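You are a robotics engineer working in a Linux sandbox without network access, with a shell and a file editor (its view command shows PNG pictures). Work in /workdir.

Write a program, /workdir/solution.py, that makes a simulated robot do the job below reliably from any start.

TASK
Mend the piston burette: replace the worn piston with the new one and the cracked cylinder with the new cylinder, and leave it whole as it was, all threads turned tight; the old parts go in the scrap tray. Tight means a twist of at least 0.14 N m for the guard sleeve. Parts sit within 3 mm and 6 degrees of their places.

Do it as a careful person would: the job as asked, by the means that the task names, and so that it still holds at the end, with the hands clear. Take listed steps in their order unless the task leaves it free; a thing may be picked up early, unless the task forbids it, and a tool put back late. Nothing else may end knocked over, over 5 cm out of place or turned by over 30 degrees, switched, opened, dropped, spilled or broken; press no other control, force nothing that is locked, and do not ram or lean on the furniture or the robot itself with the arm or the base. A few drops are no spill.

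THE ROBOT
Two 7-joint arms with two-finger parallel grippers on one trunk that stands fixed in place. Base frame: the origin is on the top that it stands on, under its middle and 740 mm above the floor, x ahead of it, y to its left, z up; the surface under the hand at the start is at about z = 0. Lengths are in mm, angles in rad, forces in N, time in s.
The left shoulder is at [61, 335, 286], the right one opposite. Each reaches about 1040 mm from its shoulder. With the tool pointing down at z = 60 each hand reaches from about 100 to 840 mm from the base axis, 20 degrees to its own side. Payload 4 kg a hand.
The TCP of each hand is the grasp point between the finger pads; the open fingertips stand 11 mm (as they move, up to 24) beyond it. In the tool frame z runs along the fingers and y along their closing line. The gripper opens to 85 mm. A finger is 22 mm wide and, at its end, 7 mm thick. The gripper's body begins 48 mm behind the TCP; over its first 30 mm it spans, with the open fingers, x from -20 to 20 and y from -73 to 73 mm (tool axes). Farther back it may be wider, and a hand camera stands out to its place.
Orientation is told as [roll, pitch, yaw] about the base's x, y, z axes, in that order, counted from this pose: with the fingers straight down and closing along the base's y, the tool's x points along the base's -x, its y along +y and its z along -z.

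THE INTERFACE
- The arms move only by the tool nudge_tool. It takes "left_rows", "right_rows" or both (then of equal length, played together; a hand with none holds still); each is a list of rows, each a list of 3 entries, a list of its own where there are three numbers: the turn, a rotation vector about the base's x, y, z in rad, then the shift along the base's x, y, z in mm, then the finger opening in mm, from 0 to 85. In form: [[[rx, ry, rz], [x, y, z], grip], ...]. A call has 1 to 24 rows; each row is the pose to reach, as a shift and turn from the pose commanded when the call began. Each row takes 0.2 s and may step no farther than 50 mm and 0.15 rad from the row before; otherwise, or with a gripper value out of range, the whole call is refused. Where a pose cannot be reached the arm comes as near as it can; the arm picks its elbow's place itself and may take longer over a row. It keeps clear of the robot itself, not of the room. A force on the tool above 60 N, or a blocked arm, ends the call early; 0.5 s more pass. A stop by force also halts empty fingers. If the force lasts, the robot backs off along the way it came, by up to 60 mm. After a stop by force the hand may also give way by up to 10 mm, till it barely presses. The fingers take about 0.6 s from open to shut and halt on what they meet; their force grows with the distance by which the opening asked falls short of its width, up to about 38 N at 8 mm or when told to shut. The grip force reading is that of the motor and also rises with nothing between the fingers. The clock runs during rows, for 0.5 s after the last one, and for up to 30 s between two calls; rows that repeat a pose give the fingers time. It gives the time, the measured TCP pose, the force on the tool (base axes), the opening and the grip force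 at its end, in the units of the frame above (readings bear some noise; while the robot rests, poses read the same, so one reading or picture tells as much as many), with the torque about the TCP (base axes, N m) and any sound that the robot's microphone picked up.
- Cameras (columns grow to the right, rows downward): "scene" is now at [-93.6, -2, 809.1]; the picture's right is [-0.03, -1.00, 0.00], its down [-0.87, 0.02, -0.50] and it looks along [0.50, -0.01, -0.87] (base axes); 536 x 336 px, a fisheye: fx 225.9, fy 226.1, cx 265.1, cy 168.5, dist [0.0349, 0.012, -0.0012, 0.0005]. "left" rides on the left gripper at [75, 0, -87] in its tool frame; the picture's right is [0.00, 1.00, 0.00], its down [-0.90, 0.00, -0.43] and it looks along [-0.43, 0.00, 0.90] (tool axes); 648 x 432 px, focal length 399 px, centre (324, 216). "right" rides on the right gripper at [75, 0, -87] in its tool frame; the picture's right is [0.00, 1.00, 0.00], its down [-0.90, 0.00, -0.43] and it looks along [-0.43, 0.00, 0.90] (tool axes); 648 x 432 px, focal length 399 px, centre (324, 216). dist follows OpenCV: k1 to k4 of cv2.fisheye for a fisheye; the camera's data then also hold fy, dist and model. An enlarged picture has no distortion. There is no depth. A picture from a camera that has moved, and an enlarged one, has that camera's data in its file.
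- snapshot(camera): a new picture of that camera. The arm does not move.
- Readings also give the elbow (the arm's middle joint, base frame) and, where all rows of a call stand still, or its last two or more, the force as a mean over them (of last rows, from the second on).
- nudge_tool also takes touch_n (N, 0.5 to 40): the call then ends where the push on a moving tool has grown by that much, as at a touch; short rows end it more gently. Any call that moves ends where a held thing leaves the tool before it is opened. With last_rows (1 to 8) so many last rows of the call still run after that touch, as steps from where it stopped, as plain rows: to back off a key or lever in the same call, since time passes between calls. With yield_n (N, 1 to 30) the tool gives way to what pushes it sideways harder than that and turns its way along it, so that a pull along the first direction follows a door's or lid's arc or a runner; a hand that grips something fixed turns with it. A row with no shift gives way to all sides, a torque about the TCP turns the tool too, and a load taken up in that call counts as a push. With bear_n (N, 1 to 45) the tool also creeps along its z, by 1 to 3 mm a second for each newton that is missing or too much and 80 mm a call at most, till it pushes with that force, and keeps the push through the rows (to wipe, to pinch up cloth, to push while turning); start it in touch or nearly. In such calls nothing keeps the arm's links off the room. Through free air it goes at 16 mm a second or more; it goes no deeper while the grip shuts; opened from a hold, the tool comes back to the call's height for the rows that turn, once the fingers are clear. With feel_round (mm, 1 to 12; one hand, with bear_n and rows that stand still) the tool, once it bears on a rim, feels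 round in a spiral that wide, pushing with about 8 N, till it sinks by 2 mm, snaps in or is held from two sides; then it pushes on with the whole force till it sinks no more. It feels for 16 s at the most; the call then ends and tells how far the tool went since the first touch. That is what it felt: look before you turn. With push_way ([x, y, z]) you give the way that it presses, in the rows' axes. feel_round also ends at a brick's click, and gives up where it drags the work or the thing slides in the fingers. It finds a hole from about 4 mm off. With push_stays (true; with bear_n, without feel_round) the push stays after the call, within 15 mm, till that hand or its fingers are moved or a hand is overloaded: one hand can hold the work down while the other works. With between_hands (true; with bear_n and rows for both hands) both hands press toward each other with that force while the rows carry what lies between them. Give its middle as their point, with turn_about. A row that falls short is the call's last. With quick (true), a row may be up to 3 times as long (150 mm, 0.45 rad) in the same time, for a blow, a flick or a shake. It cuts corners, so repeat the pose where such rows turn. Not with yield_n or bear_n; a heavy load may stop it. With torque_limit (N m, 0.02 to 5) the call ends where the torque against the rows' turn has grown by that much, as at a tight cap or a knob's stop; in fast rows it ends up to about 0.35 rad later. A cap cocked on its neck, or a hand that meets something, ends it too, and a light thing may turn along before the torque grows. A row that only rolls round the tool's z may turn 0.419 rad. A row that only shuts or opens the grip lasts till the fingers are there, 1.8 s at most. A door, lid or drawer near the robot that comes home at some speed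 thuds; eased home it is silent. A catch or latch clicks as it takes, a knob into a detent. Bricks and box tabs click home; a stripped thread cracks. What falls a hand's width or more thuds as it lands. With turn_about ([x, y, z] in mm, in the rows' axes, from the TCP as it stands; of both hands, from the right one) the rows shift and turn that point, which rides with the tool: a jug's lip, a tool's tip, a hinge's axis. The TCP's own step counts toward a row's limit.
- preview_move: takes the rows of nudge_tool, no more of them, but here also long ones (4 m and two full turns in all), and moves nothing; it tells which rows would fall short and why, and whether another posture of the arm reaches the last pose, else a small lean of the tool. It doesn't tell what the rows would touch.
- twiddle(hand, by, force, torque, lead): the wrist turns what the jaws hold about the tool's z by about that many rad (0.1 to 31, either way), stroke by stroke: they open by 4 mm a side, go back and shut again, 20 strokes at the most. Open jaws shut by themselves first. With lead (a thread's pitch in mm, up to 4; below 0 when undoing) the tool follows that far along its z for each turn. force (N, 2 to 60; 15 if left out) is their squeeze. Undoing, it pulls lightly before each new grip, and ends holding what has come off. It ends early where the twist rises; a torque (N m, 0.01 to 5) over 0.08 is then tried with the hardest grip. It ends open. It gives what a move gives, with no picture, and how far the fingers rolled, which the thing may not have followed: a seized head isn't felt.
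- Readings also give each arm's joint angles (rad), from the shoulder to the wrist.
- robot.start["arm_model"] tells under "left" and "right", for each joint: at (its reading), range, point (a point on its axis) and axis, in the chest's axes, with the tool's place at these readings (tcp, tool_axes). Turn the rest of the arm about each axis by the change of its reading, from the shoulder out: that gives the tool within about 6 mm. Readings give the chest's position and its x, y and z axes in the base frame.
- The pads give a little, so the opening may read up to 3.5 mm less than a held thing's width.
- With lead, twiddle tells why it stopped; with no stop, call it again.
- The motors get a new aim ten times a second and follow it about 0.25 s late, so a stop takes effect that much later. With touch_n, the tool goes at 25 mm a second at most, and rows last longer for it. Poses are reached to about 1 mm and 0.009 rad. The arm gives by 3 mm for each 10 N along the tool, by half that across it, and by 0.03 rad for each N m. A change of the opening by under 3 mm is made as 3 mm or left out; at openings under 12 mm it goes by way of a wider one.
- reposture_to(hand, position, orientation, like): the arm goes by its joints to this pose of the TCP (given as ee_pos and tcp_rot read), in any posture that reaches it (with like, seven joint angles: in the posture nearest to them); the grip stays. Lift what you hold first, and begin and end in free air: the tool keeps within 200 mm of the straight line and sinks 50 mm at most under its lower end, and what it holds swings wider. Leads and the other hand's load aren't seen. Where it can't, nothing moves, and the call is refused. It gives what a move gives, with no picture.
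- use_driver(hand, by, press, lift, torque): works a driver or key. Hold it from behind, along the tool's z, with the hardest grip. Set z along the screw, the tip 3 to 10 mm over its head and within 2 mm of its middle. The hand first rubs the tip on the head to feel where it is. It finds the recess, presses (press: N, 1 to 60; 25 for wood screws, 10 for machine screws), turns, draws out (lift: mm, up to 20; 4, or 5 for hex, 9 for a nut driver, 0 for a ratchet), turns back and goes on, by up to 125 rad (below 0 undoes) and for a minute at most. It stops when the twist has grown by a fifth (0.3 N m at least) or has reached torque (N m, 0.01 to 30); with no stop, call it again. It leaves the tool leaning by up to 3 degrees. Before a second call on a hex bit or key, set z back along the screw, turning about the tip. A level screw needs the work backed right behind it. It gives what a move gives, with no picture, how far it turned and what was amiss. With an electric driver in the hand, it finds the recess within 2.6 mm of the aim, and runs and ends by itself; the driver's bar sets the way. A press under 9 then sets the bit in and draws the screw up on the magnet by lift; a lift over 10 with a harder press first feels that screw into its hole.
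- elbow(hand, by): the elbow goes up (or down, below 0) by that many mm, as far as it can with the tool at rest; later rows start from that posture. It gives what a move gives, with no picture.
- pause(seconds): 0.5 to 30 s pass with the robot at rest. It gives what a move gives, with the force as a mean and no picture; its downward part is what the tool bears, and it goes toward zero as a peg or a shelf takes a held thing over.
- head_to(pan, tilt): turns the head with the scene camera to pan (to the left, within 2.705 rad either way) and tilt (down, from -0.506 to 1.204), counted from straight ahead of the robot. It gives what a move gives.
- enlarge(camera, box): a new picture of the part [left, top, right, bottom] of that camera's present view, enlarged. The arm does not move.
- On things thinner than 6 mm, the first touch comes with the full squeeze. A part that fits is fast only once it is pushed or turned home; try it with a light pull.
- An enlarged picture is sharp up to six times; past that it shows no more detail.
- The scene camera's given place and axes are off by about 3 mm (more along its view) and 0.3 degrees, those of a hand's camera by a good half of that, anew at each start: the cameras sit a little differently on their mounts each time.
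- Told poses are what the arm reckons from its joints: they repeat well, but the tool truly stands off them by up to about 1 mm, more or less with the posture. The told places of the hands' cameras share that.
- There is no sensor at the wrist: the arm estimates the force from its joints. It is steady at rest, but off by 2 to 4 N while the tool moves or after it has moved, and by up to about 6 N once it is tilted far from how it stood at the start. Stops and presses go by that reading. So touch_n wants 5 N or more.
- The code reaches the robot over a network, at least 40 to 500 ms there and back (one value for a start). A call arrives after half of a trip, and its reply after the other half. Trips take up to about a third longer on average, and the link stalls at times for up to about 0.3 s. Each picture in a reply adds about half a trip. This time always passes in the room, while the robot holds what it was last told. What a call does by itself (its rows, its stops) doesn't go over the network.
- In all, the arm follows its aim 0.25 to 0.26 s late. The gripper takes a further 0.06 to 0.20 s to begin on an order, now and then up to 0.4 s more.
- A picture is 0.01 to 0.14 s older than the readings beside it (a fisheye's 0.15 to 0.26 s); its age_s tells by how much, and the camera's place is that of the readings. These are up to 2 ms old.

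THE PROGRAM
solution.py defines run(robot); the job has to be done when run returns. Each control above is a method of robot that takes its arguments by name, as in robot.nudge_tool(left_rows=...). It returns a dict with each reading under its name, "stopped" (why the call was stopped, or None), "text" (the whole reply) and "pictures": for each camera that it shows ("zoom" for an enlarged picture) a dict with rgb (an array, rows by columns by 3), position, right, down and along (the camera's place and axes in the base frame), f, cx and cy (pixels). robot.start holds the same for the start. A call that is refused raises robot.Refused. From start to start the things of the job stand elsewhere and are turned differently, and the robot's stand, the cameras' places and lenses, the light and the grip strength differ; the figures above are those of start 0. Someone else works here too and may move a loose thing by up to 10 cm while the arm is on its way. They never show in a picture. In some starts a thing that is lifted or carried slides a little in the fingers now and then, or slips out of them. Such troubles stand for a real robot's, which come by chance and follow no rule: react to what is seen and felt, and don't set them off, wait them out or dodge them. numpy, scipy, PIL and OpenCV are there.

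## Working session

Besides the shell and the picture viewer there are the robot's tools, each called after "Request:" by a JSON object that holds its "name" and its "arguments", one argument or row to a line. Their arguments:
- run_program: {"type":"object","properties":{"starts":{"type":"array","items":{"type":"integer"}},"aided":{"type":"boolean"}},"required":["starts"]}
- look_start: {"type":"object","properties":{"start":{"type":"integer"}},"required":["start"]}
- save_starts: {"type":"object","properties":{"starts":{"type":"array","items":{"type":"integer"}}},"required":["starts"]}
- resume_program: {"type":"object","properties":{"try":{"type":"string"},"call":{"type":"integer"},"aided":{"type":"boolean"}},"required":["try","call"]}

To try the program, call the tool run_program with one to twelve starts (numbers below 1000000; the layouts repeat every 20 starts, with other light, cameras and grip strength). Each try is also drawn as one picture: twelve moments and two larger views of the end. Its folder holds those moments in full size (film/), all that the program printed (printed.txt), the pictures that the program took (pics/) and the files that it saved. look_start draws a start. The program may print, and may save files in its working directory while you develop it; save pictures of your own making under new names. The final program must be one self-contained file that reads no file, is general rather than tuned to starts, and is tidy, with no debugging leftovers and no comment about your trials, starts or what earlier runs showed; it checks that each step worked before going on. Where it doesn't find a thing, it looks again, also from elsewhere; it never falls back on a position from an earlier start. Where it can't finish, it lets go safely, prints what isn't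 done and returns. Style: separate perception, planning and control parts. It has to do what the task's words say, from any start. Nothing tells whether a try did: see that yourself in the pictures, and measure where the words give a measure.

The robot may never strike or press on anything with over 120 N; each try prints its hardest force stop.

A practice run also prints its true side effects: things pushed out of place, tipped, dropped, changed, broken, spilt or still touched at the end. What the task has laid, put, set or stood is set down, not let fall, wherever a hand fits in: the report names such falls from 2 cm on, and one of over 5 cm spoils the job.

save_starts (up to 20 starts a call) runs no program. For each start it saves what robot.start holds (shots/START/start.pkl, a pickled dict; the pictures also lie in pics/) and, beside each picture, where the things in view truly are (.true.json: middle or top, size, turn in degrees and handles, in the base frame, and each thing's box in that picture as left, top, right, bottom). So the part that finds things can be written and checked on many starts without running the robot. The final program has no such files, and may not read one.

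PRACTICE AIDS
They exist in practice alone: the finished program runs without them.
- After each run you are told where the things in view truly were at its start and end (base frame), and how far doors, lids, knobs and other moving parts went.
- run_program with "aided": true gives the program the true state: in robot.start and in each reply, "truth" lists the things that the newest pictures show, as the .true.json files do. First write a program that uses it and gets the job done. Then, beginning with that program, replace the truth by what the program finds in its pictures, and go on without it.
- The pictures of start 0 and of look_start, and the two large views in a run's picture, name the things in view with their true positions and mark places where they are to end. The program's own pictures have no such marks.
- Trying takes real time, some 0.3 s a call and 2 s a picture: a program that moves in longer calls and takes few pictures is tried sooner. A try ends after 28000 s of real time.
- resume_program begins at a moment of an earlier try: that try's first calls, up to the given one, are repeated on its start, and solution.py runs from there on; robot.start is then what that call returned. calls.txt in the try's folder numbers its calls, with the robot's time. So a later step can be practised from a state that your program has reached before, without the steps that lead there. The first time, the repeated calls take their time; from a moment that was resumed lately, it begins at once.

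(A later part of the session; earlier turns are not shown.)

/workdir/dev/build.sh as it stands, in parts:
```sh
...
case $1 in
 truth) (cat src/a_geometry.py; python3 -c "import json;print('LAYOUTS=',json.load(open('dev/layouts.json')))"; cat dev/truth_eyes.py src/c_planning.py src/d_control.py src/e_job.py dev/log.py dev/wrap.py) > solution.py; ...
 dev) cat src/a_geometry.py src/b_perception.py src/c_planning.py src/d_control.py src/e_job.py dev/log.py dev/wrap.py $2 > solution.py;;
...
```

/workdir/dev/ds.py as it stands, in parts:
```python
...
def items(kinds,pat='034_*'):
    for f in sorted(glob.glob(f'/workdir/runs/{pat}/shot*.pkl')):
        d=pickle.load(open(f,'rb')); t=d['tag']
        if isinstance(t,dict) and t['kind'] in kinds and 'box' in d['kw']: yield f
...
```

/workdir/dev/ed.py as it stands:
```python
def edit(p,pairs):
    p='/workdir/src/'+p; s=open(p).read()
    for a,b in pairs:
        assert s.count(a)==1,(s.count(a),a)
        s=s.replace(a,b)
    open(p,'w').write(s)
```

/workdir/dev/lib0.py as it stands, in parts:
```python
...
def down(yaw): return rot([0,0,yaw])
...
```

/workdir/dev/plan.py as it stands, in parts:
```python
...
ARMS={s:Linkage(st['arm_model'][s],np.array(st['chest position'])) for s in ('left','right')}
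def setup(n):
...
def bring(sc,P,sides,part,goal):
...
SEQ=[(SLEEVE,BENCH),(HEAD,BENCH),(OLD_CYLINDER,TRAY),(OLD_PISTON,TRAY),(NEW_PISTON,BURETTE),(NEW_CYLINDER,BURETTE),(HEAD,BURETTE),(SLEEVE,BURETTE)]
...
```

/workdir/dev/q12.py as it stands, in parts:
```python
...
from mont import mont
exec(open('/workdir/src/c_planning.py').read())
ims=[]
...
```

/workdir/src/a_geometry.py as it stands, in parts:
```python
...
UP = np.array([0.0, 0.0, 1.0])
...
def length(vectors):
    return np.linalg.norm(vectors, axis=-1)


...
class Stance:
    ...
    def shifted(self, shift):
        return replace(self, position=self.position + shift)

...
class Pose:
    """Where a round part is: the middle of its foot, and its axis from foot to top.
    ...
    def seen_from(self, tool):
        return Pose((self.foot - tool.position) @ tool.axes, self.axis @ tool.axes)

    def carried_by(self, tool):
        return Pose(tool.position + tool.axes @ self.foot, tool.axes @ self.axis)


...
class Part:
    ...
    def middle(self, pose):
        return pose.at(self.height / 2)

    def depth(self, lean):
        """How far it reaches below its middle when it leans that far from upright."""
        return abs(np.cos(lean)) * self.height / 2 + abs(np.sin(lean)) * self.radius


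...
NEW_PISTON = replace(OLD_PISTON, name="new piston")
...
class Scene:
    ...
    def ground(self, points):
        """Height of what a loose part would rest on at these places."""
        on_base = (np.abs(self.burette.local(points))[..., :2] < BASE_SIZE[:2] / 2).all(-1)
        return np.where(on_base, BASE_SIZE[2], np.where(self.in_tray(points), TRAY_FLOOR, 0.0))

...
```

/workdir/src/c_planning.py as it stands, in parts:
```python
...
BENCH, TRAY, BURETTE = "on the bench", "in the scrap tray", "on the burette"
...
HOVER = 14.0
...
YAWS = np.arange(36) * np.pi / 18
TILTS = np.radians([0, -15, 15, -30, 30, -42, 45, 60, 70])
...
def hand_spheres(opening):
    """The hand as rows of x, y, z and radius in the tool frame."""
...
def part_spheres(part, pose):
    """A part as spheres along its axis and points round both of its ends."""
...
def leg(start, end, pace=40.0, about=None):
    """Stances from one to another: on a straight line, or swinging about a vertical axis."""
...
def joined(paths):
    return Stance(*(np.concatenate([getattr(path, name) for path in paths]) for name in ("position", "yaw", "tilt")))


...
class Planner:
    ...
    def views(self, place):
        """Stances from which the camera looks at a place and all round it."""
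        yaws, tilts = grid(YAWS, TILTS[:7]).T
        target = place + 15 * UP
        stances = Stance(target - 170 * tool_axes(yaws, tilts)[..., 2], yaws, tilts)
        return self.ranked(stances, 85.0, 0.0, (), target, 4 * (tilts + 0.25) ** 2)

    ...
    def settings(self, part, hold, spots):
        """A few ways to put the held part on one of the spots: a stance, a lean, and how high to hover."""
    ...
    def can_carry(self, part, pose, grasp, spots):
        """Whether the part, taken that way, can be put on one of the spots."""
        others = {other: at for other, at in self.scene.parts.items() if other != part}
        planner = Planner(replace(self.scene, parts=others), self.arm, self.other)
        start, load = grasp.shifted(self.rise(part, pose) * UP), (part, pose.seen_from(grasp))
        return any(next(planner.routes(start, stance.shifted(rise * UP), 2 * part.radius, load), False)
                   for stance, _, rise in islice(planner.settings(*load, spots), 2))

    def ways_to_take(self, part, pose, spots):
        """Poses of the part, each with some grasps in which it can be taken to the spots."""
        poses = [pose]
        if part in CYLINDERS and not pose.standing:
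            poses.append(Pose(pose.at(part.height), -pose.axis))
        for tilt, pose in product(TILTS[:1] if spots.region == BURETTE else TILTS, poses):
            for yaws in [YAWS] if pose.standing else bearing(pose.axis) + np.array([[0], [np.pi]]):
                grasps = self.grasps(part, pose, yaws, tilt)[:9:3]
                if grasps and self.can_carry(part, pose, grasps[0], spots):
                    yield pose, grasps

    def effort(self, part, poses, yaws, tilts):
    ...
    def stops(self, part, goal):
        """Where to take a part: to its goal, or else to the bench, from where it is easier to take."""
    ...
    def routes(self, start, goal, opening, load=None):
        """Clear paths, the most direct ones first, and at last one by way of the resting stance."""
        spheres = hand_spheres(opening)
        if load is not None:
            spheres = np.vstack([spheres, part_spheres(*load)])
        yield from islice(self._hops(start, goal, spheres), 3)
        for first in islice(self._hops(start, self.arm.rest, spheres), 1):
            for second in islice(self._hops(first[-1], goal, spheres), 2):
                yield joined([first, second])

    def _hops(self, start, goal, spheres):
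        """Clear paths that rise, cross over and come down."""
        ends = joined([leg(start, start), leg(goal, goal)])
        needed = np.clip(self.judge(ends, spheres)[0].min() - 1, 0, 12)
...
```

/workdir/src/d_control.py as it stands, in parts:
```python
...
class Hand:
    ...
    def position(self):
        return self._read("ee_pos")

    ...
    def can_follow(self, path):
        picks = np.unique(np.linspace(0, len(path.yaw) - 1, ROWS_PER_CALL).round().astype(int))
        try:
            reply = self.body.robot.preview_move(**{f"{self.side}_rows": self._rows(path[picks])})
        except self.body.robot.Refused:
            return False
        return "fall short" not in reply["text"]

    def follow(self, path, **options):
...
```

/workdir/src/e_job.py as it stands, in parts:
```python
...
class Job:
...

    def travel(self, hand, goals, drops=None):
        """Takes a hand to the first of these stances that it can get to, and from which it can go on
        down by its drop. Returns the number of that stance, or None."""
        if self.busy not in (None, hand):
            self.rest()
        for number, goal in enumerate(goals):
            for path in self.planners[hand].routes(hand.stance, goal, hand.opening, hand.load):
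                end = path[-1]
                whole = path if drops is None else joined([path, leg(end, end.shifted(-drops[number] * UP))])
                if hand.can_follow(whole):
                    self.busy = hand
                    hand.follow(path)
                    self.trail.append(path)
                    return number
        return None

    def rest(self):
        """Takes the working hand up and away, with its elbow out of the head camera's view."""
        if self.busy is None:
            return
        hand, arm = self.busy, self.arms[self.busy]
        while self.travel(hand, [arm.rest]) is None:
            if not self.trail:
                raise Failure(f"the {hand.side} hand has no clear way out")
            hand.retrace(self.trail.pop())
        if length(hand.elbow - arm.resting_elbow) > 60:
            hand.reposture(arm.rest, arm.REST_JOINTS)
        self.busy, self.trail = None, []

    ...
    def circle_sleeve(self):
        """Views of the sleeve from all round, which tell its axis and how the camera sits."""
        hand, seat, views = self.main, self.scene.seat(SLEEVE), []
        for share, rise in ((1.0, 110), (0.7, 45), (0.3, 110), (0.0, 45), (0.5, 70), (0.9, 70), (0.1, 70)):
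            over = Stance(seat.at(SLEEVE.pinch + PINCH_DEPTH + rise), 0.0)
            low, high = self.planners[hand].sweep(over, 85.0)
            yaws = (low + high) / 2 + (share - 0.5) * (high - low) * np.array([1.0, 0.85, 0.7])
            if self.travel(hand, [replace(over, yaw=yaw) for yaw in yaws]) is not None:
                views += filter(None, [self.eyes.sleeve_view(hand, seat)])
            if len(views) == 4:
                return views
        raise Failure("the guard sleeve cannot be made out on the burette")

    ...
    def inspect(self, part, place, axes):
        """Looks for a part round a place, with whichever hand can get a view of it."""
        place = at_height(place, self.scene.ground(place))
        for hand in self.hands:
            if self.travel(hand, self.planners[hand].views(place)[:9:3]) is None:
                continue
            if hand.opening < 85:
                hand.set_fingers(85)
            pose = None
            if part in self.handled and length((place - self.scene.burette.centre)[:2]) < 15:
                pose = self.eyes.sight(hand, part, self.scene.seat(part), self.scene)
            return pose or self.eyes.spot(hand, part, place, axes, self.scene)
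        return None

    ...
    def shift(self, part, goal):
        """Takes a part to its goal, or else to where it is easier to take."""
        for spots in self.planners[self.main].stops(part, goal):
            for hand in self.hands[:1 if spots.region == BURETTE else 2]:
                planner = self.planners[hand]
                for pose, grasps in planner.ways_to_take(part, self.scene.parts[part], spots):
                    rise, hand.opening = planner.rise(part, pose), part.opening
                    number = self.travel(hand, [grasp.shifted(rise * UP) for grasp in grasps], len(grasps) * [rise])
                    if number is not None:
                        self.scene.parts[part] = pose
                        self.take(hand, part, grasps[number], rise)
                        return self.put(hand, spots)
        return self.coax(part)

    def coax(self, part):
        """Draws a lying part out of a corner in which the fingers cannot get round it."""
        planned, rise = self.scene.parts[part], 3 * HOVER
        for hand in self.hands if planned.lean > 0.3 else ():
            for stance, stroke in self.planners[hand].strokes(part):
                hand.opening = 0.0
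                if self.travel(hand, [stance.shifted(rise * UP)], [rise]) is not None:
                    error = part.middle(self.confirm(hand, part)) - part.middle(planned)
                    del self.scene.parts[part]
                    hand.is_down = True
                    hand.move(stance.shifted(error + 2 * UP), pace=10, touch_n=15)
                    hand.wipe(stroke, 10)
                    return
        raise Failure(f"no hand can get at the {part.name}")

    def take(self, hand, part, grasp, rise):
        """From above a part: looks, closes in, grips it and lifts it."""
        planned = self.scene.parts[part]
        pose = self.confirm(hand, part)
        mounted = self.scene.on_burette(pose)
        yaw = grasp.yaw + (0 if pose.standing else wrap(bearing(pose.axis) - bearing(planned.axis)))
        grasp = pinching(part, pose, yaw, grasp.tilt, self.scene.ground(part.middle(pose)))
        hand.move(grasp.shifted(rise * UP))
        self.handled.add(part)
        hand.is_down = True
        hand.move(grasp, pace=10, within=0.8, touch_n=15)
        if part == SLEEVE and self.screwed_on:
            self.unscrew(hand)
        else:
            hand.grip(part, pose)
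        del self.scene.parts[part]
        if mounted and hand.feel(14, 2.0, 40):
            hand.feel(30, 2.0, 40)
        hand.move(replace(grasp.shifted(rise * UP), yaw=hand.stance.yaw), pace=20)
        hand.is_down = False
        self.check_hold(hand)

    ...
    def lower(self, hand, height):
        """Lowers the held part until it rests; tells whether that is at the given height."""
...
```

Request:
{"name": "run_program", "arguments": {
  "starts": [65,73,74,75,76,77,78,79],
  "aided": true
}}

```text
start 65: the program ran to its end; ended at 1571 s after 605 calls; force stops 0; side effects: none; picture: runs/042_start65/film.png
truly, at the start (base frame, mm): new cylinder middle [304.0, 155.0, 35.0], turned -66.0 degrees; guard sleeve middle [208.0, 100.0, 92.0], turned -90.0 degrees; scrap top [218.0, -150.0, 4.0], turned -90.0 degrees; burette leaflet middle [462.0, 128.0, 133.0], turned -93.0 degrees; scrap tray middle [218.0, -150.0, 14.0], turned -90.0 degrees
truly, at the end (base frame, mm): valve head middle [87.0, 140.0, 18.0], turned -130.0 degrees; guard sleeve middle [268.0, 261.0, 45.0], turned 152.0 degrees; cracked cylinder middle [234.0, -113.0, 39.0], turned -90.0 degrees; scrap top [218.0, -150.0, 4.0], turned -90.0 degrees
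FOUND new cylinder None truth ([423.0, -15.0, 38.0], 0) room -46
Stopped: the new cylinder is nowhere to be seen. Not done: fit the new cylinder; put the valve head back; screw the guard sleeve on tight; take the ha cpu 340

start 73: the program ran to its end; ended at 1706 s after 606 calls; force stops 0; side effects: none; picture: runs/042_start73/film.png
truly, at the start (base frame, mm): new cylinder middle [246.0, 268.0, 35.0], turned 155.0 degrees; guard sleeve middle [158.0, 200.0, 92.0], turned -90.0 degrees; scrap top [168.0, -50.0, 4.0], turned -90.0 degrees; burette leaflet middle [448.0, 133.0, 133.0], turned -71.0 degrees; scrap tray middle [168.0, -50.0, 14.0], turned -90.0 degrees
truly, at the end (base frame, mm): new cylinder middle [246.0, 268.0, 35.0], turned 155.0 degrees; valve head middle [278.0, 180.0, 18.0], turned -100.0 degrees; guard sleeve middle [278.0, 80.0, 45.0], turned -89.0 degrees; cracked cylinder middle [166.0, -27.0, 39.0], turned -90.0 degrees; scrap top [168.0, -50.0, 4.0], turned -90.0 degrees
FOUND new piston None truth ([786.0, 428.0, 70.0], 87) room -33
Stopped: the new piston is nowhere to be seen. Not done: fit the new piston; fit the new cylinder; put the valve head back; screw the guard sleeve on  cpu 487

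start 74: the program ran to its end; ended at 589 s after 307 calls; force stops 0; side effects: none; picture: runs/042_start74/film.png
truly, at the start (base frame, mm): new cylinder middle [226.0, 225.0, 35.0], turned -118.0 degrees; guard sleeve middle [208.0, 0.0, 92.0], turned -90.0 degrees; scrap top [218.0, -250.0, 4.0], turned -90.0 degrees; burette leaflet middle [498.0, -70.0, 133.0], turned -91.0 degrees; scrap tray middle [218.0, -250.0, 14.0], turned -90.0 degrees
truly, at the end (base frame, mm): valve head middle [208.0, 1.0, 125.0], turned -90.0 degrees; guard sleeve middle [208.0, 0.0, 92.0], turned 148.0 degrees; cracked cylinder middle [215.0, -220.0, 39.0], turned -90.0 degrees; scrap top [218.0, -250.0, 4.0], turned -90.0 degrees
FOUND worn piston (array([ 211., -118.,   10.]), array([-0., -1.,  0.])) truth ([212.0, -117.0, 10.0], 90) room 33
The burette is mended. cpu 38

start 75: the program ran to its end; ended at 1145 s after 425 calls; force stops 0; side effects: pb sleeve on the floor; picture: runs/042_start75/film.png
truly, at the start (base frame, mm): new piston middle [367.0, 246.0, 13.0], turned -126.0 degrees; new cylinder middle [240.0, 11.0, 35.0], turned 85.0 degrees; valve head middle [308.0, 0.0, 125.0], turned -90.0 degrees; guard sleeve middle [308.0, 0.0, 92.0], turned -90.0 degrees; scrap top [318.0, -250.0, 4.0], turned -90.0 degrees; burette leaflet middle [590.0, -18.0, 133.0], turned -82.0 degrees; scrap tray middle [318.0, -250.0, 14.0], turned -90.0 degrees
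truly, at the end (base frame, mm): new piston middle [367.0, 246.0, 13.0], turned -126.0 degrees; new cylinder middle [240.0, 11.0, 35.0], turned 85.0 degrees; valve head middle [308.0, 0.0, 125.0], turned -90.0 degrees; guard sleeve middle [358.0, 623.0, -715.0], turned -163.0 degrees; cracked cylinder middle [308.0, 0.0, 80.0], turned -90.0 degrees; scrap top [318.0, -250.0, 4.0], turned -90.0 degrees
FOUND guard sleeve None truth ([358.0, 623.0, -715.0], 90) room 427
Stopped: the guard sleeve is nowhere to be seen. Not done: take off the guard sleeve; take off the valve head; scrap the cracked cylinder; scrap the w cpu 369

start 76: the program ran to its end; ended at 875 s after 429 calls; force stops 0; side effects: none; picture: runs/042_start76/film.png
truly, at the start (base frame, mm): new cylinder middle [333.0, 212.0, 35.0], turned 71.0 degrees; guard sleeve middle [308.0, 0.0, 92.0], turned -90.0 degrees; scrap top [318.0, -250.0, 4.0], turned -90.0 degrees; burette leaflet middle [549.0, 1.0, 133.0], turned -84.0 degrees; scrap tray middle [318.0, -250.0, 14.0], turned -90.0 degrees
truly, at the end (base frame, mm): valve head middle [308.0, 0.0, 125.0], turned -118.0 degrees; guard sleeve middle [308.0, 0.0, 92.0], turned 156.0 degrees; cracked cylinder middle [315.0, -223.0, 39.0], turned -100.0 degrees; scrap top [318.0, -250.0, 4.0], turned -90.0 degrees
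FOUND valve head (array([588., 321.,  13.]), array([ 0. , -0.9, -0.5])) truth ([589.0, 323.0, 13.0], 121) room 99
The burette is mended. cpu 94

start 77: the program ran to its end; ended at 717 s after 374 calls; force stops 0; side effects: none; picture: runs/042_start77/film.png
truly, at the start (base frame, mm): new cylinder middle [245.0, 404.0, 35.0], turned -52.0 degrees; guard sleeve middle [208.0, 150.0, 92.0], turned -90.0 degrees; scrap top [218.0, -100.0, 4.0], turned -90.0 degrees; burette leaflet middle [466.0, 272.0, 133.0], turned -74.0 degrees; scrap tray middle [218.0, -100.0, 14.0], turned -90.0 degrees
truly, at the end (base frame, mm): valve head middle [208.0, 151.0, 125.0], turned -102.0 degrees; guard sleeve middle [208.0, 150.0, 92.0], turned -7.0 degrees; cracked cylinder middle [214.0, -63.0, 39.0], turned -96.0 degrees; scrap top [218.0, -100.0, 4.0], turned -90.0 degrees
FOUND guard sleeve (array([268.,  39.,  25.]), array([ 0.9, -0.5,  0. ])) truth ([268.0, 39.0, 25.0], 90) room 50
The burette is mended. cpu 70

start 78: the program ran to its end; ended at 815 s after 398 calls; force stops 0; side effects: pb old cylinder was dropped, not set down; picture: runs/042_start78/film.png
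truly, at the start (base frame, mm): new cylinder middle [243.0, 266.0, 35.0], turned -2.0 degrees; guard sleeve middle [208.0, 0.0, 92.0], turned -90.0 degrees; scrap top [218.0, -250.0, 4.0], turned -90.0 degrees; burette leaflet middle [546.0, -47.0, 133.0], turned -79.0 degrees; scrap tray middle [218.0, -250.0, 14.0], turned -90.0 degrees
truly, at the end (base frame, mm): valve head middle [208.0, 0.0, 125.0], turned 108.0 degrees; guard sleeve middle [208.0, 0.0, 92.0], turned 149.0 degrees; cracked cylinder middle [233.0, -209.0, 39.0], turned -124.0 degrees; scrap top [218.0, -250.0, 4.0], turned -90.0 degrees
FOUND valve head (array([ 360., -348.,   14.]), array([-0.9,  0.4,  0. ])) truth ([360.0, -348.0, 14.0], 90) room 89
The burette is mended. cpu 73

start 79: the program ran to its end; ended at 502 s after 176 calls; force stops 0; side effects: pb sleeve on the floor; picture: runs/042_start79/film.png
truly, at the start (base frame, mm): new piston middle [426.0, 66.0, 13.0], turned 9.0 degrees; new cylinder middle [553.0, 56.0, 35.0], turned 43.0 degrees; valve head middle [550.0, -42.0, 125.0], turned 0.0 degrees; guard sleeve middle [550.0, -42.0, 92.0], turned 0.0 degrees; scrap top [800.0, -32.0, 4.0], turned 0.0 degrees; burette leaflet middle [673.0, 231.0, 133.0], turned 2.0 degrees
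truly, at the end (base frame, mm): new piston middle [426.0, 66.0, 13.0], turned 9.0 degrees; new cylinder middle [553.0, 56.0, 35.0], turned 43.0 degrees; valve head middle [550.0, -42.0, 125.0], turned 0.0 degrees; guard sleeve middle [444.0, -83.0, -715.0], turned -18.0 degrees; cracked cylinder middle [550.0, -42.0, 80.0], turned 0.0 degrees; scrap top [800.0, -32.0, 4.0], turned 0.0 degrees
FOUND guard sleeve (array([764., -59.,  29.]), array([-1.,  0.,  0.])) truth ([444.0, -83.0, -715.0], 90) room 272
Stopped: no hand can get at the guard sleeve. Not done: take off the guard sleeve; take off the valve head; scrap the cracked cylinder; scrap the worn cpu 205
```

```bash
cd /workdir; for r in runs/042_*; do echo == $r; grep -E "^(INJECT|FOUND|Trying|Stopped|While)" $r/log.txt | cut -c1-170; done
```

```text
== runs/042_start65
INJECT new cylinder [271. 135. 166.] bottom 100
Trying again: the new cylinder has left the fingers.
FOUND new cylinder (array([327., 144.,  13.]), array([-1.,  0.,  0.])) truth ([328.0, 144.0, 13.0], 90) room 26
INJECT new cylinder [ 432. -100.  286.] bottom 220
Trying again: the new cylinder has left the fingers.
FOUND new cylinder None truth ([423.0, -15.0, 38.0], 0) room -46
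Stopped: the new cylinder is nowhere to be seen. Not done: fit the new cylinder; put the valve head back; screw the guard sleeve on tight; take the hands away.
== runs/042_start73
INJECT new piston [539. 329. 599.] bottom 581
Trying again: the new piston has left the fingers.
FOUND new piston None truth ([786.0, 428.0, 70.0], 87) room -33
Stopped: the new piston is nowhere to be seen. Not done: fit the new piston; fit the new cylinder; put the valve head back; screw the guard sleeve on tight; take the hand
== runs/042_start74
INJECT worn piston [ 212. -193.  130.] bottom 100
Trying again: the worn piston has left the fingers.
FOUND worn piston (array([ 211., -118.,   10.]), array([-0., -1.,  0.])) truth ([212.0, -117.0, 10.0], 90) room 33
== runs/042_start75
INJECT guard sleeve [292.  46. 242.] bottom 160
Trying again: the guard sleeve has left the fingers.
FOUND guard sleeve None truth ([358.0, 623.0, -715.0], 90) room 427
Stopped: the guard sleeve is nowhere to be seen. Not done: take off the guard sleeve; take off the valve head; scrap the cracked cylinder; scrap the worn piston; fit the 
== runs/042_start76
INJECT valve head [ 388. -120.   78.] bottom 46
Trying again: the valve head has left the fingers.
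FOUND valve head (array([ 230., -146.,   14.]), array([-1. , -0.1,  0. ])) truth ([231.0, -145.0, 14.0], 90) room 38
Trying again: the valve head has left the fingers.
FOUND valve head (array([ 388., -112.,   14.]), array([0., 1., 0.])) truth ([388.0, -112.0, 14.0], 90) room 58
INJECT new cylinder [334. 211. 112.] bottom 47
Trying again: the new cylinder has left the fingers.
FOUND new cylinder (array([347., 175.,  13.]), array([-0.4,  0.9,  0. ])) truth ([347.0, 175.0, 13.0], 90) room 77
INJECT valve head [589. 401.  79.] bottom 48
Trying again: the valve head has left the fingers.
FOUND valve head (array([588., 321.,  13.]), array([ 0. , -0.9, -0.5])) truth ([589.0, 323.0, 13.0], 121) room 99
== runs/042_start77
INJECT cracked cylinder [214. -72. 166.] bottom 100
Trying again: the cracked cylinder has left the fingers.
FOUND cracked cylinder (array([214., -62.,  39.]), array([0., 0., 1.])) truth ([214.0, -63.0, 39.0], 0) room 35
INJECT valve head [269. 291.  71.] bottom 40
Trying again: the valve head has left the fingers.
FOUND valve head (array([267., 292.,  18.]), array([0., 0., 1.])) truth ([266.0, 292.0, 18.0], 0) room 74
INJECT guard sleeve [216. 143. 243.] bottom 161
Trying again: the guard sleeve has left the fingers.
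FOUND guard sleeve (array([261.,  28.,  25.]), array([ 0.9, -0.5,  0. ])) truth ([261.0, 27.0, 25.0], 90) room 51
FOUND guard sleeve (array([268.,  39.,  25.]), array([ 0.9, -0.5,  0. ])) truth ([268.0, 39.0, 25.0], 90) room 50
== runs/042_start78
INJECT cracked cylinder [ 236. -218.  166.] bottom 100
Trying again: the cracked cylinder has left the fingers.
FOUND cracked cylinder (array([ 233., -209.,   39.]), array([0., 0., 1.])) truth ([233.0, -209.0, 39.0], 0) room 34
INJECT valve head [158.  87. 152.] bottom 121
Trying again: the valve head has left the fingers.
FOUND valve head (array([119., -16.,  14.]), array([0.2, 1. , 0. ])) truth ([120.0, -15.0, 14.0], 90) room 32
FOUND valve head (array([114., -42.,  18.]), array([0., 0., 1.])) truth ([115.0, -42.0, 18.0], 0) room 38
INJECT valve head [312. -14. 146.] bottom 113
Trying again: the valve head has left the fingers.
FOUND valve head (array([418., -53.,  14.]), array([ 0.4, -0.9,  0. ])) truth ([418.0, -49.0, 17.0], 60) room 25
FOUND valve head (array([399., -61.,  14.]), array([-0.1, -1. ,  0. ])) truth ([400.0, -61.0, 14.0], 90) room 41
Trying again: the valve head has left the fingers.
FOUND valve head (array([ 360., -348.,   14.]), array([-0.9,  0.4,  0. ])) truth ([360.0, -348.0, 14.0], 90) room 89
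== runs/042_start79
INJECT guard sleeve [ 562. -146.  242.] bottom 160
Trying again: the guard sleeve has left the fingers.
FOUND guard sleeve (array([764., -59.,  29.]), array([-1.,  0.,  0.])) truth ([444.0, -83.0, -715.0], 90) room 272
Stopped: no hand can get at the guard sleeve. Not done: take off the guard sleeve; take off the valve head; scrap the cracked cylinder; scrap the worn piston; fit the new
```

View /workdir/runs/042_start65/film.png

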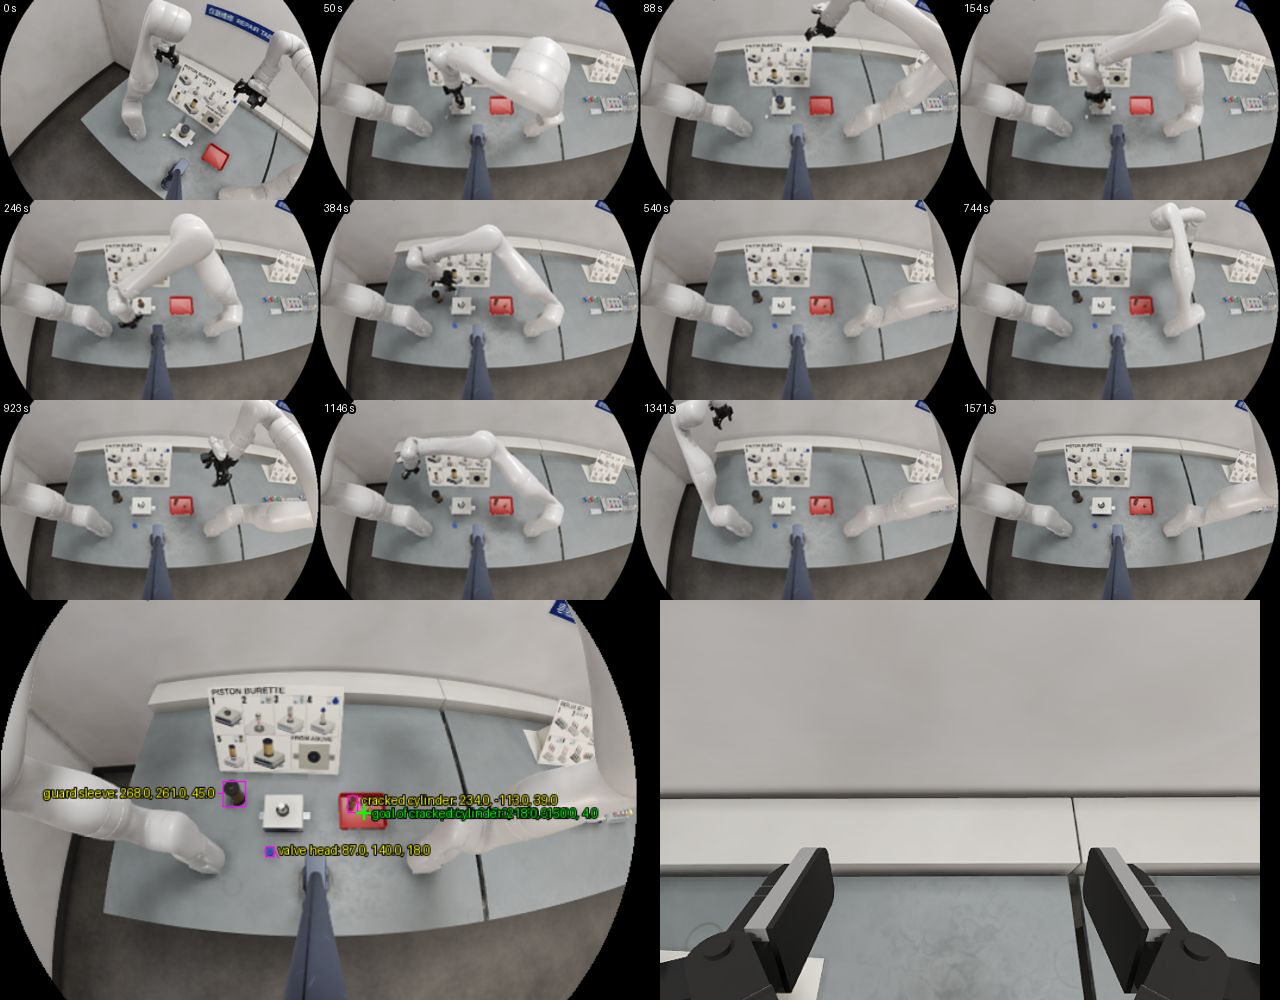

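```bash
cd /workdir; python3 - <<'E'
import glob,re
n=0
for r in sorted(glob.glob('runs/*/log.txt')):
    L=open(r).read().split('\n'); n+=1
    for i,l in enumerate(L):
        if 'has left the fingers' in l or 'slipped' in l.lower() and l[:1].isupper():
            prev=[x for x in L[max(0,i-4):i]]
            if any(x.startswith('INJECT') for x in prev): continue
            p=[x for x in prev if 'nudge' in x][-1:]
            print(r[5:17],l[14:50],'|',p and re.sub(r' F\[.*?\] Mz\S+','',p[0])[2:105], '|', [x[:10] for x in L if x.startswith(('The bur','Stopped'))])
print(n)
E
```

```text
024_start37/ alve head has left the fingers. Not  | #226 nudge r13  t387.9 [267.4, 290.7, 144.7] [0.005, -0.001, -1.92] w18.5 g0.1 j7 0.054 el[151, 7, 521] | ['Stopped: t']
030_start44/ the guard sleeve has left the finger | #79 nudge r18  t189.1 [567.8, -202.0, 241.6] [-0.002, 0.009, -2.658] w42.0 g0.0 j7 0.117 el[287, -318,  | ['The burett']
032_start58/ the guard sleeve has left the finger | #225 nudge l4  t397.5 [368.9, -160.5, 130.6] [0.0, 0.004, 2.093] w42.0 g0.1 j7 -0.115 el[263, 103, 577] | ['Stopped: t']
034_start58/ the worn piston has left the fingers | #287 nudge l10  t515.3 [348.3, 20.8, 123.6] [0.0, 0.009, 2.269] w11.6 g0.1 j7 0.188 el[179, 168, 656] h | []
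036_start60/ the valve head has left the fingers. | #130 nudge l19  t305.6 [411.1, 360.3, 257.7] [-0.004, -0.26, 2.037] w19.6 g0.0 j7 0.775 el[173, 368, 68 | ['Stopped: n']
036_start60/ the valve head has left the fingers. | #166 nudge l17  t376.7 [513.9, 310.8, 128.5] [0.002, 0.253, 2.187] w20.4 g0.1 j7 0.813 el[251, 456, 639 | ['Stopped: n']
036_start60/ the valve head has left the fingers. | #339 nudge l17  t700.1 [458.6, 191.9, 333.3] [0.002, 0.0, 2.74] w20.4 g0.2 j7 -0.005 el[176, 322, 690]  | ['Stopped: n']
036_start65/ the valve head has left the fingers. | #103 nudge r10  t241.4 [87.1, 139.7, 78.1] [0.0, 0.002, -2.616] w19.5 g0.0 j7 -1.278 el[144, -75, 610]  | ['Stopped: t']
041_start60/ the new cylinder has left the finger | #272 nudge l4  t567.6 [472.2, 326.7, 73.5] [-0.003, -0.522, -2.778] w14.8 g0.0 j7 -0.134 el[386, 343, 5 | ['The burett']
041_start65/ the new piston has left the fingers. | #154 nudge r20  t341.9 [416.6, -168.9, 437.6] [0.004, 0.62, -2.6] w12.2 g0.1 j7 0.436 el[-46, -323, 693 | ['Stopped: t']
041_start66/ the new piston has left the fingers. | #211 nudge r20  t451.8 [178.7, 166.6, 145.3] [-0.003, -0.094, 2.693] w11.9 g0.0 j7 -1.829 el[177, -110, | ['The burett']
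041_start66/ the new piston has left the fingers. | #223 nudge r4  t474.4 [95.3, 215.5, 71.1] [0.005, -0.518, 3.077] w11.9 g0.8 j7 -1.304 el[264, -48, 523] | ['The burett']
042_start76/ the valve head has left the fingers. | #139 nudge l19  t319.5 [387.1, -111.8, 76.1] [0.0, -0.523, -1.569] w18.4 g0.0 j7 -1.463 el[292, 187, 60 | ['The burett']
042_start78/ the valve head has left the fingers. | #275 nudge l15  t530.4 [471.8, -397.4, 119.1] [-0.004, 1.042, 2.965] w20.0 g0.1 j7 -1.499 el[74, -83, 3 | ['The burett']
76
```

```bash
cd /workdir/dev; cat > plan12.py <<'E'
from plan import *
def carry(sc,P,sides,part,goal):
    out=[]
    for _ in range(6):
        found=None
        for spots in P[sides[0]].stops(part,goal):
            for s in sides[:1 if spots.region==BURETTE else 2]:
                for pose,grasps in P[s].ways_to_take(part,sc.parts[part],spots):
                    h=grasps[0].shifted(P[s].rise(part,pose)*UP)
                    if next(P[s].routes(ARMS[s].rest,h,part.opening),False): found=(spots,s,pose,grasps[0],h); break
                if found: break
            if found: break
        spots,s,pose,g,h=found; hold=pose.seen_from(g); del sc.parts[part]
        for stance,lean,rise in P[s].settings(part,hold,spots):
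            path=next(P[s].routes(h,stance.shifted(rise*UP),2*part.radius-8,(part,hold)),None)
            if path: break
        z=hold.carried_by(path).foot[:,2]
        out.append(f"{s[0]}{z.max():.0f}/{length(np.diff(path.position,axis=0)).sum():.0f}/{len(z)}")
        q=hold.carried_by(stance); m=part.middle(q); sc.parts[part]=q if spots.region==BURETTE else Pose(q.foot+(sc.ground(m)+part.depth(lean)-m[2])*UP,q.axis)
        if spots.region==goal and (lean==0 or goal==TRAY): return '+'.join(out)
def one(n):
    sc,P,sides=setup(n)
    return ' '.join([f'{n:2}']+[f'{carry(sc,P,sides,p,g):13}' for p,g in SEQ])
if __name__=='__main__':
    from multiprocessing import Pool
    with Pool(2) as Q: print('\n'.join(Q.map(one,range(20))))
E
time python3 plan12.py
```

```text
 0 l160/266/12   l150/181/8    l101/266/11   l100/334/15   l100/180/16   l100/277/24+l101/155/16 l154/164/8    l160/259/12  
 1 l160/294/13   l150/194/8    l101/266/11   l100/334/15   l100/300/14+l100/218/11 l100/194/9+l101/179/8 l154/178/8    l160/287/13  
 2 r160/365/16   r153/214/12   r101/267/11   r100/340/16   r100/239/28+r100/176/9 r101/203/9    r154/192/12   r160/357/16  
 3 r160/262/12   r153/185/18   r101/268/11   r100/335/15   r99/198/12    r100/385/20+r101/161/8 r154/160/10   r160/255/12  
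 4 r160/291/13   r152/249/10   r101/258/24   r100/328/22   r100/362/16   r101/131/10   r154/231/10   r160/284/13  
 5 r160/300/14   r152/185/10   r101/268/11   r100/335/15   r582/1563/60  r101/137/12   r154/164/10   r160/292/14  
 6 r160/310/14   r151/222/9    r101/268/11   r100/335/15   r38/111/12+r100/174/12 r101/172/8    r154/205/9    r160/302/14  
 7 l160/266/12   l152/238/10   l101/266/11   l100/334/15   l100/261/12   l100/315/14+l101/183/10 l154/219/10   l160/259/12  
 8 r160/275/13   r152/238/10   r101/266/11   r100/344/15   r100/148/8    r100/483/20+r101/196/9 r154/219/10   r160/267/13  
 9 r160/307/14   r153/312/12   r101/269/12   r100/344/15   r100/196/10   r101/201/9    r154/292/12   r160/299/14  
10 r160/266/12   r150/177/8    r101/266/11   r100/344/15   r100/160/9    r47/203/8+r101/171/8 r154/160/10   r160/259/12  
11 r160/282/13   r151/215/9    r101/266/11   r100/344/15   r100/230/12   r100/282/44+r101/179/8 r154/197/9    r160/275/13  
12 r160/289/13   r153/294/12   r101/269/12   r100/344/15   r100/259/12   r101/201/9    r154/273/12   r160/281/13  
13 r160/280/13   r149/173/7    r101/266/11   r100/343/15   l596/1650/67+r100/281/13 r101/138/7    r154/160/7    r160/272/13  
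14 l160/266/12   l152/238/10   l101/266/11   l100/334/15   l100/175/18   l100/291/12+l101/153/10 l154/219/10   l160/259/12  
15 l160/294/13   l151/222/9    l101/266/11   l100/334/15   l100/217/20+l100/200/10 l101/95/12    l154/205/9    l160/287/13  
16 l160/294/13   l150/188/8    l101/266/11   l100/334/15   l100/214/14+l100/168/9 l101/240/11   l154/171/8    l160/287/13  
17 r160/266/12   r151/207/9    r101/266/11   r100/344/15   r100/165/9    r100/391/24+r101/148/7 r154/188/9    r160/259/12  
18 l160/336/15   l150/194/8    l101/266/11   l100/334/15   l100/172/14   l100/266/12+l101/183/8 l154/178/10   l160/329/15  
19 r160/294/13   r152/235/10   r101/258/24   r100/328/22   r100/212/11   r101/125/12   r154/215/10   r160/287/13  
real	0m28.647s
user	0m53.833s
sys	0m1.249s
```

```bash
cd /workdir/dev; cat > plan13.py <<'E'
from plan import *
for n in (5,13):
    sc,P,sides=setup(n)
    for p,g in SEQ[:4]: bring(sc,P,sides,p,g)
    part=NEW_PISTON; pose=sc.parts[part]; print(n,sc.burette.centre,pose.foot,{p.name:q.foot.round().tolist() for p,q in sc.parts.items()})
    for i,spots in enumerate(P[sides[0]].stops(part,BURETTE)):
      for s in sides[:1 if spots.region==BURETTE else 2]:
        pl=P[s]; sc.parts[part]=pose
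        for t in TILTS[:1 if spots.region==BURETTE else 5]:
            G=pl.grasps(part,pose,YAWS,t)[:9:3]
            for g in G:
                hold=pose.seen_from(g); h=g.shifted(pl.rise(part,pose)*UP); del sc.parts[part]
                sp=np.vstack([hand_spheres(20),part_spheres(part,hold)]); o=[]
                for st,l,r in pl.settings(part,hold,spots):
                    pa=next(pl._hops(h,st.shifted(r*UP),sp),None); o.append((st.position[:2].round().tolist(),round(float(st.yaw),1),pa and round(pa.position[:,2].max())))
                sc.parts[part]=pose
                print(' ',i,s,round(np.degrees(t)),round(float(g.yaw),1),o)
      if i==1: break
E
python3 plan13.py | cut -c1-200; sed -n '/#13[0-9] /p' ../runs/042_start76/log.txt | cut -c1-200
```

```text
5 [208. 100.   0.] [141. 191.   0.] {'new piston': [141.0, 191.0, 0.0], 'new cylinder': [304.0, 155.0, 0.0], 'guard sleeve': [268.0, 280.0, 0.0], 'valve head': [88.0, 140.0, 0.0], 'cracked cylinder': 
  0 right 0 4.9 [([208.0, 100.0], 4.4, None), ([208.0, 100.0], 4.7, None), ([208.0, 100.0], 3.8, None), ([208.0, 100.0], 5.2, None)]
  0 right 0 5.2 [([208.0, 100.0], 4.4, 129), ([208.0, 100.0], 4.7, 129), ([208.0, 100.0], 3.8, 129), ([208.0, 100.0], 5.2, 129)]
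  0 right 0 4.5 [([208.0, 100.0], 4.4, None), ([208.0, 100.0], 4.7, None), ([208.0, 100.0], 3.8, None), ([208.0, 100.0], 5.2, None)]
  1 right 0 4.9 [([288.0, -20.0], 4.5, None), ([288.0, -20.0], 4.2, None), ([288.0, -20.0], 5.1, None), ([288.0, -20.0], 3.7, None)]
  1 right 0 5.2 [([288.0, -20.0], 4.5, None), ([288.0, -20.0], 4.2, None), ([288.0, -20.0], 5.1, None), ([288.0, -20.0], 3.7, None)]
  1 right 0 4.5 [([288.0, -20.0], 4.5, None), ([288.0, -20.0], 4.2, None), ([288.0, -20.0], 5.1, None), ([288.0, -20.0], 3.7, None)]
  1 right -15 2.4 [([288.0, -17.0], 4.7, 130), ([289.0, -18.0], 4.4, 130), ([287.0, -18.0], 5.2, 130), ([286.0, -18.0], 5.4, 130)]
  1 right -15 2.1 [([288.0, -17.0], 4.7, 130), ([289.0, -18.0], 4.4, 130), ([287.0, -18.0], 5.2, 130), ([286.0, -18.0], 5.4, 130)]
  1 right -15 1.7 [([288.0, -17.0], 4.7, None), ([289.0, -18.0], 4.4, None), ([287.0, -18.0], 5.2, None), ([286.0, -18.0], 5.4, None)]
  1 right 15 5.4 [([287.0, -18.0], 2.1, 130), ([306.0, 21.0], 2.8, 130), ([187.0, 238.0], 4.2, 130), ([305.0, 20.0], 3.0, 130)]
  1 right 15 5.1 [([287.0, -18.0], 2.1, 130), ([306.0, 21.0], 2.8, 130), ([187.0, 238.0], 4.2, 130), ([305.0, 20.0], 3.0, 130)]
  1 right -30 4.2 [([288.0, -15.0], 4.7, 129), ([290.0, -15.0], 4.4, 129), ([249.0, -15.0], 4.5, 129), ([250.0, -16.0], 4.2, 129)]
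  1 right 30 5.6 [([303.0, 22.0], 2.8, 249), ([304.0, 23.0], 2.4, 249), ([184.0, 237.0], 3.8, 189), ([303.0, 61.0], 3.0, 249)]
  1 left -30 1.7 [([289.0, -25.0], 1.7, 129), ([270.0, -5.0], 1.9, 129), ([290.0, -24.0], 2.1, 129), ([269.0, -5.0], 1.7, 129)]
13 [158. 200.   0.] [  4. 403.   0.] {'new piston': [4.0, 403.0, 0.0], 'new cylinder': [246.0, 268.0, 0.0], 'guard sleeve': [278.0, 80.0, 0.0], 'valve head': [278.0, 180.0, 0.0], 'cracked cylinder': [
  #130 nudge l18  t304.4 [388.3, -116.1, 72.7] [-0.004, -0.269, 3.133] F[-2.9, 2.1, 0.7] Mz-0.21 w43.9 g0.0 j7 -0.819 el[314, 102, 532]
  #131 nudge l18  t308.6 [387.6, -113.6, 74.1] [0.0, -0.522, -1.587] F[-3.2, 2.6, -1.2] Mz-0.05 w43.9 g0.1 j7 -1.463 el[295, 186, 604]
  #132 enlarge left
  #133 nudge l1  t310.8 [387.6, -112.5, 74.0] [0.0, -0.522, -1.578] F[-3.1, 2.5, -1.4] Mz0.07 w43.9 g0.2 j7 -1.463 el[294, 187, 605]
  #134 nudge l7 {'touch_n': 15} t313.5 [388.0, -112.2, 28.2] [0.0, -0.522, -1.578] F[-2.3, 2.9, -1.0] Mz0.11 w43.9 g0.0 j7 -1.34 el[338, 190, 569]
  #135 nudge l2  t315.6 [387.7, -112.2, 28.2] [0.0, -0.522, -1.569] F[-2.2, 2.9, -1.0] Mz-0.04 w27.4 g33.8 j7 -1.342 el[338, 191, 569]
  #136 nudge l4  t317.1 [387.3, -112.2, 74.5] [0.0, -0.522, -1.571] F[-2.2, 3.1, -1.1] Mz0.01 w26.6 g0.0 j7 -1.459 el[293, 186, 606]
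  #137 enlarge left
  #139 nudge l19  t319.5 [387.1, -111.8, 76.1] [0.0, -0.523, -1.569] F[-2.5, 2.2, -1.1] Mz-0.05 w18.4 g0.0 j7 -1.463 el[292, 187, 607] stopped in row 1 (left hand): the held thing left the tool; the c
```

```bash
cd /workdir/dev; cat > /tmp/e2.py <<'E'
import sys; sys.path.insert(0,'/workdir/dev')
from ed import edit
edit('c_planning.py',[
('''        """Whether the part, taken that way, can be put on one of the spots."""''',
 '''        """Whether the part, taken that way, can be put on one of the spots without a detour."""'''),
('''        return any(next(planner.routes(start, stance.shifted(rise * UP), 2 * part.radius, load), False)
''','''        return any(next(planner.hops(start, stance.shifted(rise * UP), part.opening, load), False)
'''),
('''                grasps = self.grasps(part, pose, yaws, tilt)[:9:3]
                if grasps and self.can_carry(part, pose, grasps[0], spots):
                    yield pose, grasps
''','''                for grasp in self.grasps(part, pose, yaws, tilt)[:9:3]:
                    if self.can_carry(part, pose, grasp, spots):
                        yield pose, grasp
'''),
('''"""Poses of the part, each with some grasps in which it can be taken to the spots."""''','''"""Poses of the part, each with a grasp in which it can be taken to the spots."""'''),
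('''        spheres = hand_spheres(opening)
        if load is not None:
            spheres = np.vstack([spheres, part_spheres(*load)])
        yield from islice(self._hops(start, goal, spheres), 3)
        for first in islice(self._hops(start, self.arm.rest, spheres), 1):
            for second in islice(self._hops(first[-1], goal, spheres), 2):
                yield joined([first, second])

    def _hops(self, start, goal, spheres):
        """Clear paths that rise, cross over and come down."""
''','''        yield from islice(self.hops(start, goal, opening, load), 3)
        for first in islice(self.hops(start, self.arm.rest, opening, load), 1):
            for second in islice(self.hops(first[-1], goal, opening, load), 2):
                yield joined([first, second])

    def hops(self, start, goal, opening, load):
        """Clear paths that rise, cross over and come down."""
        spheres = hand_spheres(opening)
        if load is not None:
            spheres = np.vstack([spheres, part_spheres(*load)])
'''),
])
edit('e_job.py',[
('''                for pose, grasps in planner.ways_to_take(part, self.scene.parts[part], spots):
                    rise, hand.opening = planner.rise(part, pose), part.opening
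                    number = self.travel(hand, [grasp.shifted(rise * UP) for grasp in grasps], len(grasps) * [rise])
                    if number is not None:
                        self.scene.parts[part] = pose
                        self.take(hand, part, grasps[number], rise)
''','''                for pose, grasp in planner.ways_to_take(part, self.scene.parts[part], spots):
                    rise, hand.opening = planner.rise(part, pose), part.opening
                    if self.travel(hand, grasp, rise):
                        self.scene.parts[part] = pose
                        self.take(hand, part, grasp, rise)
'''),
('''    def travel(self, hand, goals, drops=None):
        """Takes a hand to the first of these stances that it can get to, and from which it can go on
        down by its drop. Returns the number of that stance, or None."""
        if self.busy not in (None, hand):
            self.rest()
        for number, goal in enumerate(goals):
            for path in self.planners[hand].routes(hand.stance, goal, hand.opening, hand.load):
                end = path[-1]
                whole = path if drops is None else joined([path, leg(end, end.shifted(-drops[number] * UP))])
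                if hand.can_follow(whole):
                    self.busy = hand
                    hand.follow(path)
                    self.trail.append(path)
                    return number
        return None
''','''    def travel(self, hand, goal, rise=0.0):
        """Takes a hand to that far above a stance, if it can get there and on down; tells whether it did."""
        if self.busy not in (None, hand):
            self.rest()
        for path in self.planners[hand].routes(hand.stance, goal.shifted(rise * UP), hand.opening, hand.load):
            if hand.can_follow(joined([path, leg(path[-1], path[-1].shifted(-rise * UP))])):
                self.busy = hand
                hand.follow(path)
                self.trail.append(path)
                return True
        return False
'''),
("while self.travel(hand, [arm.rest]) is None:","while not self.travel(hand, arm.rest):"),
("if self.travel(hand, [replace(over, yaw=yaw) for yaw in yaws]) is not None:","if any(self.travel(hand, replace(over, yaw=yaw)) for yaw in yaws):"),
("if self.travel(hand, self.planners[hand].views(place)[:9:3]) is None:","if not any(self.travel(hand, view) for view in self.planners[hand].views(place)[:9:3]):"),
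("""                if self.travel(hand, [stance.shifted(rise * UP)], [rise]) is not None:
                    error""","""                if self.travel(hand, stance, 3 * HOVER):
                    error"""),
("planned, rise = self.scene.parts[part], 3 * HOVER","planned = self.scene.parts[part]"),
("if self.travel(hand, [stance.shifted(rise * UP)], [rise]) is not None:","if self.travel(hand, stance, rise):"),
])
E
python3 /tmp/e2.py; grep -n "travel(" ../src/e_job.py; sed -i 's/for pose,grasps in P\[s\].ways_to_take(part,sc.parts\[part\],spots):/for pose,g_ in P[s].ways_to_take(part,sc.parts[part],spots):/; s/grasps\[0\]/g_/g' plan.py plan12.py; time python3 plan12.py; python3 plan4.py 100 lying
```

```text
40:    def travel(self, hand, goal, rise=0.0):
57:        while not self.travel(hand, arm.rest):
87:            if any(self.travel(hand, replace(over, yaw=yaw)) for yaw in yaws):
147:            if not any(self.travel(hand, view) for view in self.planners[hand].views(place)[:9:3]):
211:                    if self.travel(hand, grasp, rise):
223:                if self.travel(hand, stance, 3 * HOVER):
260:            if self.travel(hand, stance, rise):
Counter({('lying', 'ok'): 84, ('lying', 'FAIL'): 9, ('lying', 'pre'): 7})
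Counter({2: 37, 3: 22, 1: 11, 4: 8, 6: 3, 5: 3}) max t 23
('lying', 3, 'FAIL', 'valve head', [78.0, 240.0], ['FAIL'], -127, 45, 1)
('lying', 10, 'pre', 'new cylinder', None, None)
('lying', 13, 'pre', 'new piston', None, None)
('lying', 4, 'FAIL', 'worn piston', [589.0, -180.0], ['FAIL'], 18, 21, 1)
('lying', 13, 'pre', 'new piston', None, None)
('lying', 18, 'FAIL', 'valve head', [63.0, -50.0], ['FAIL'], -166, 26, 1)
('lying', 10, 'pre', 'new cylinder', None, None)
('lying', 13, 'pre', 'new piston', None, None)
('lying', 4, 'FAIL', 'new piston', [53.0, 69.0], ['FAIL'], -82, 32, 1)
('lying', 6, 'FAIL', 'guard sleeve', [35.0, 211.0], ['FAIL'], 41, 75, 6)
('lying', 8, 'FAIL', 'worn piston', [74.0, -10.0], ['FAIL'], 71, 20, 2)
('lying', 13, 'pre', 'new piston', None, None)
('lying', 17, 'FAIL', 'guard sleeve', [102.0, 226.0], ['FAIL'], 32, 54, 1)
('lying', 4, 'FAIL', 'new cylinder', [829.0, 66.0], ['FAIL'], -5, 37, 1)
('lying', 10, 'FAIL', 'new cylinder', [40.0, 66.0], ['FAIL'], 168, 22, 1)
('lying', 13, 'pre', 'new piston', None, None)multiprocessing.pool.RemoteTraceback: 
"""
Traceback (most recent call last):
  File "/workdir/dev/plan12.py", line 23, in one
    return ' '.join([f'{n:2}']+[f'{carry(sc,P,sides,p,g):13}' for p,g in SEQ])
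                                   ~~~~~^^^^^^^^^^^^^^^^
  File "/workdir/dev/plan12.py", line 13, in carry
    spots,s,pose,g,h=found; hold=pose.seen_from(g); del sc.parts[part]
    ^^^^^^^^^^^^^^^^
TypeError: cannot unpack non-iterable NoneType object
"""

The above exception was the direct cause of the following exception:

Traceback (most recent call last):
  File "/workdir/dev/plan12.py", line 26, in <module>
    with Pool(2) as Q: print('\n'.join(Q.map(one,range(20))))
                                       ~~~~~^^^^^^^^^^^^^^^
TypeError: cannot unpack non-iterable NoneType object

real	0m38.431s
user	1m10.578s
sys	0m1.142s
```

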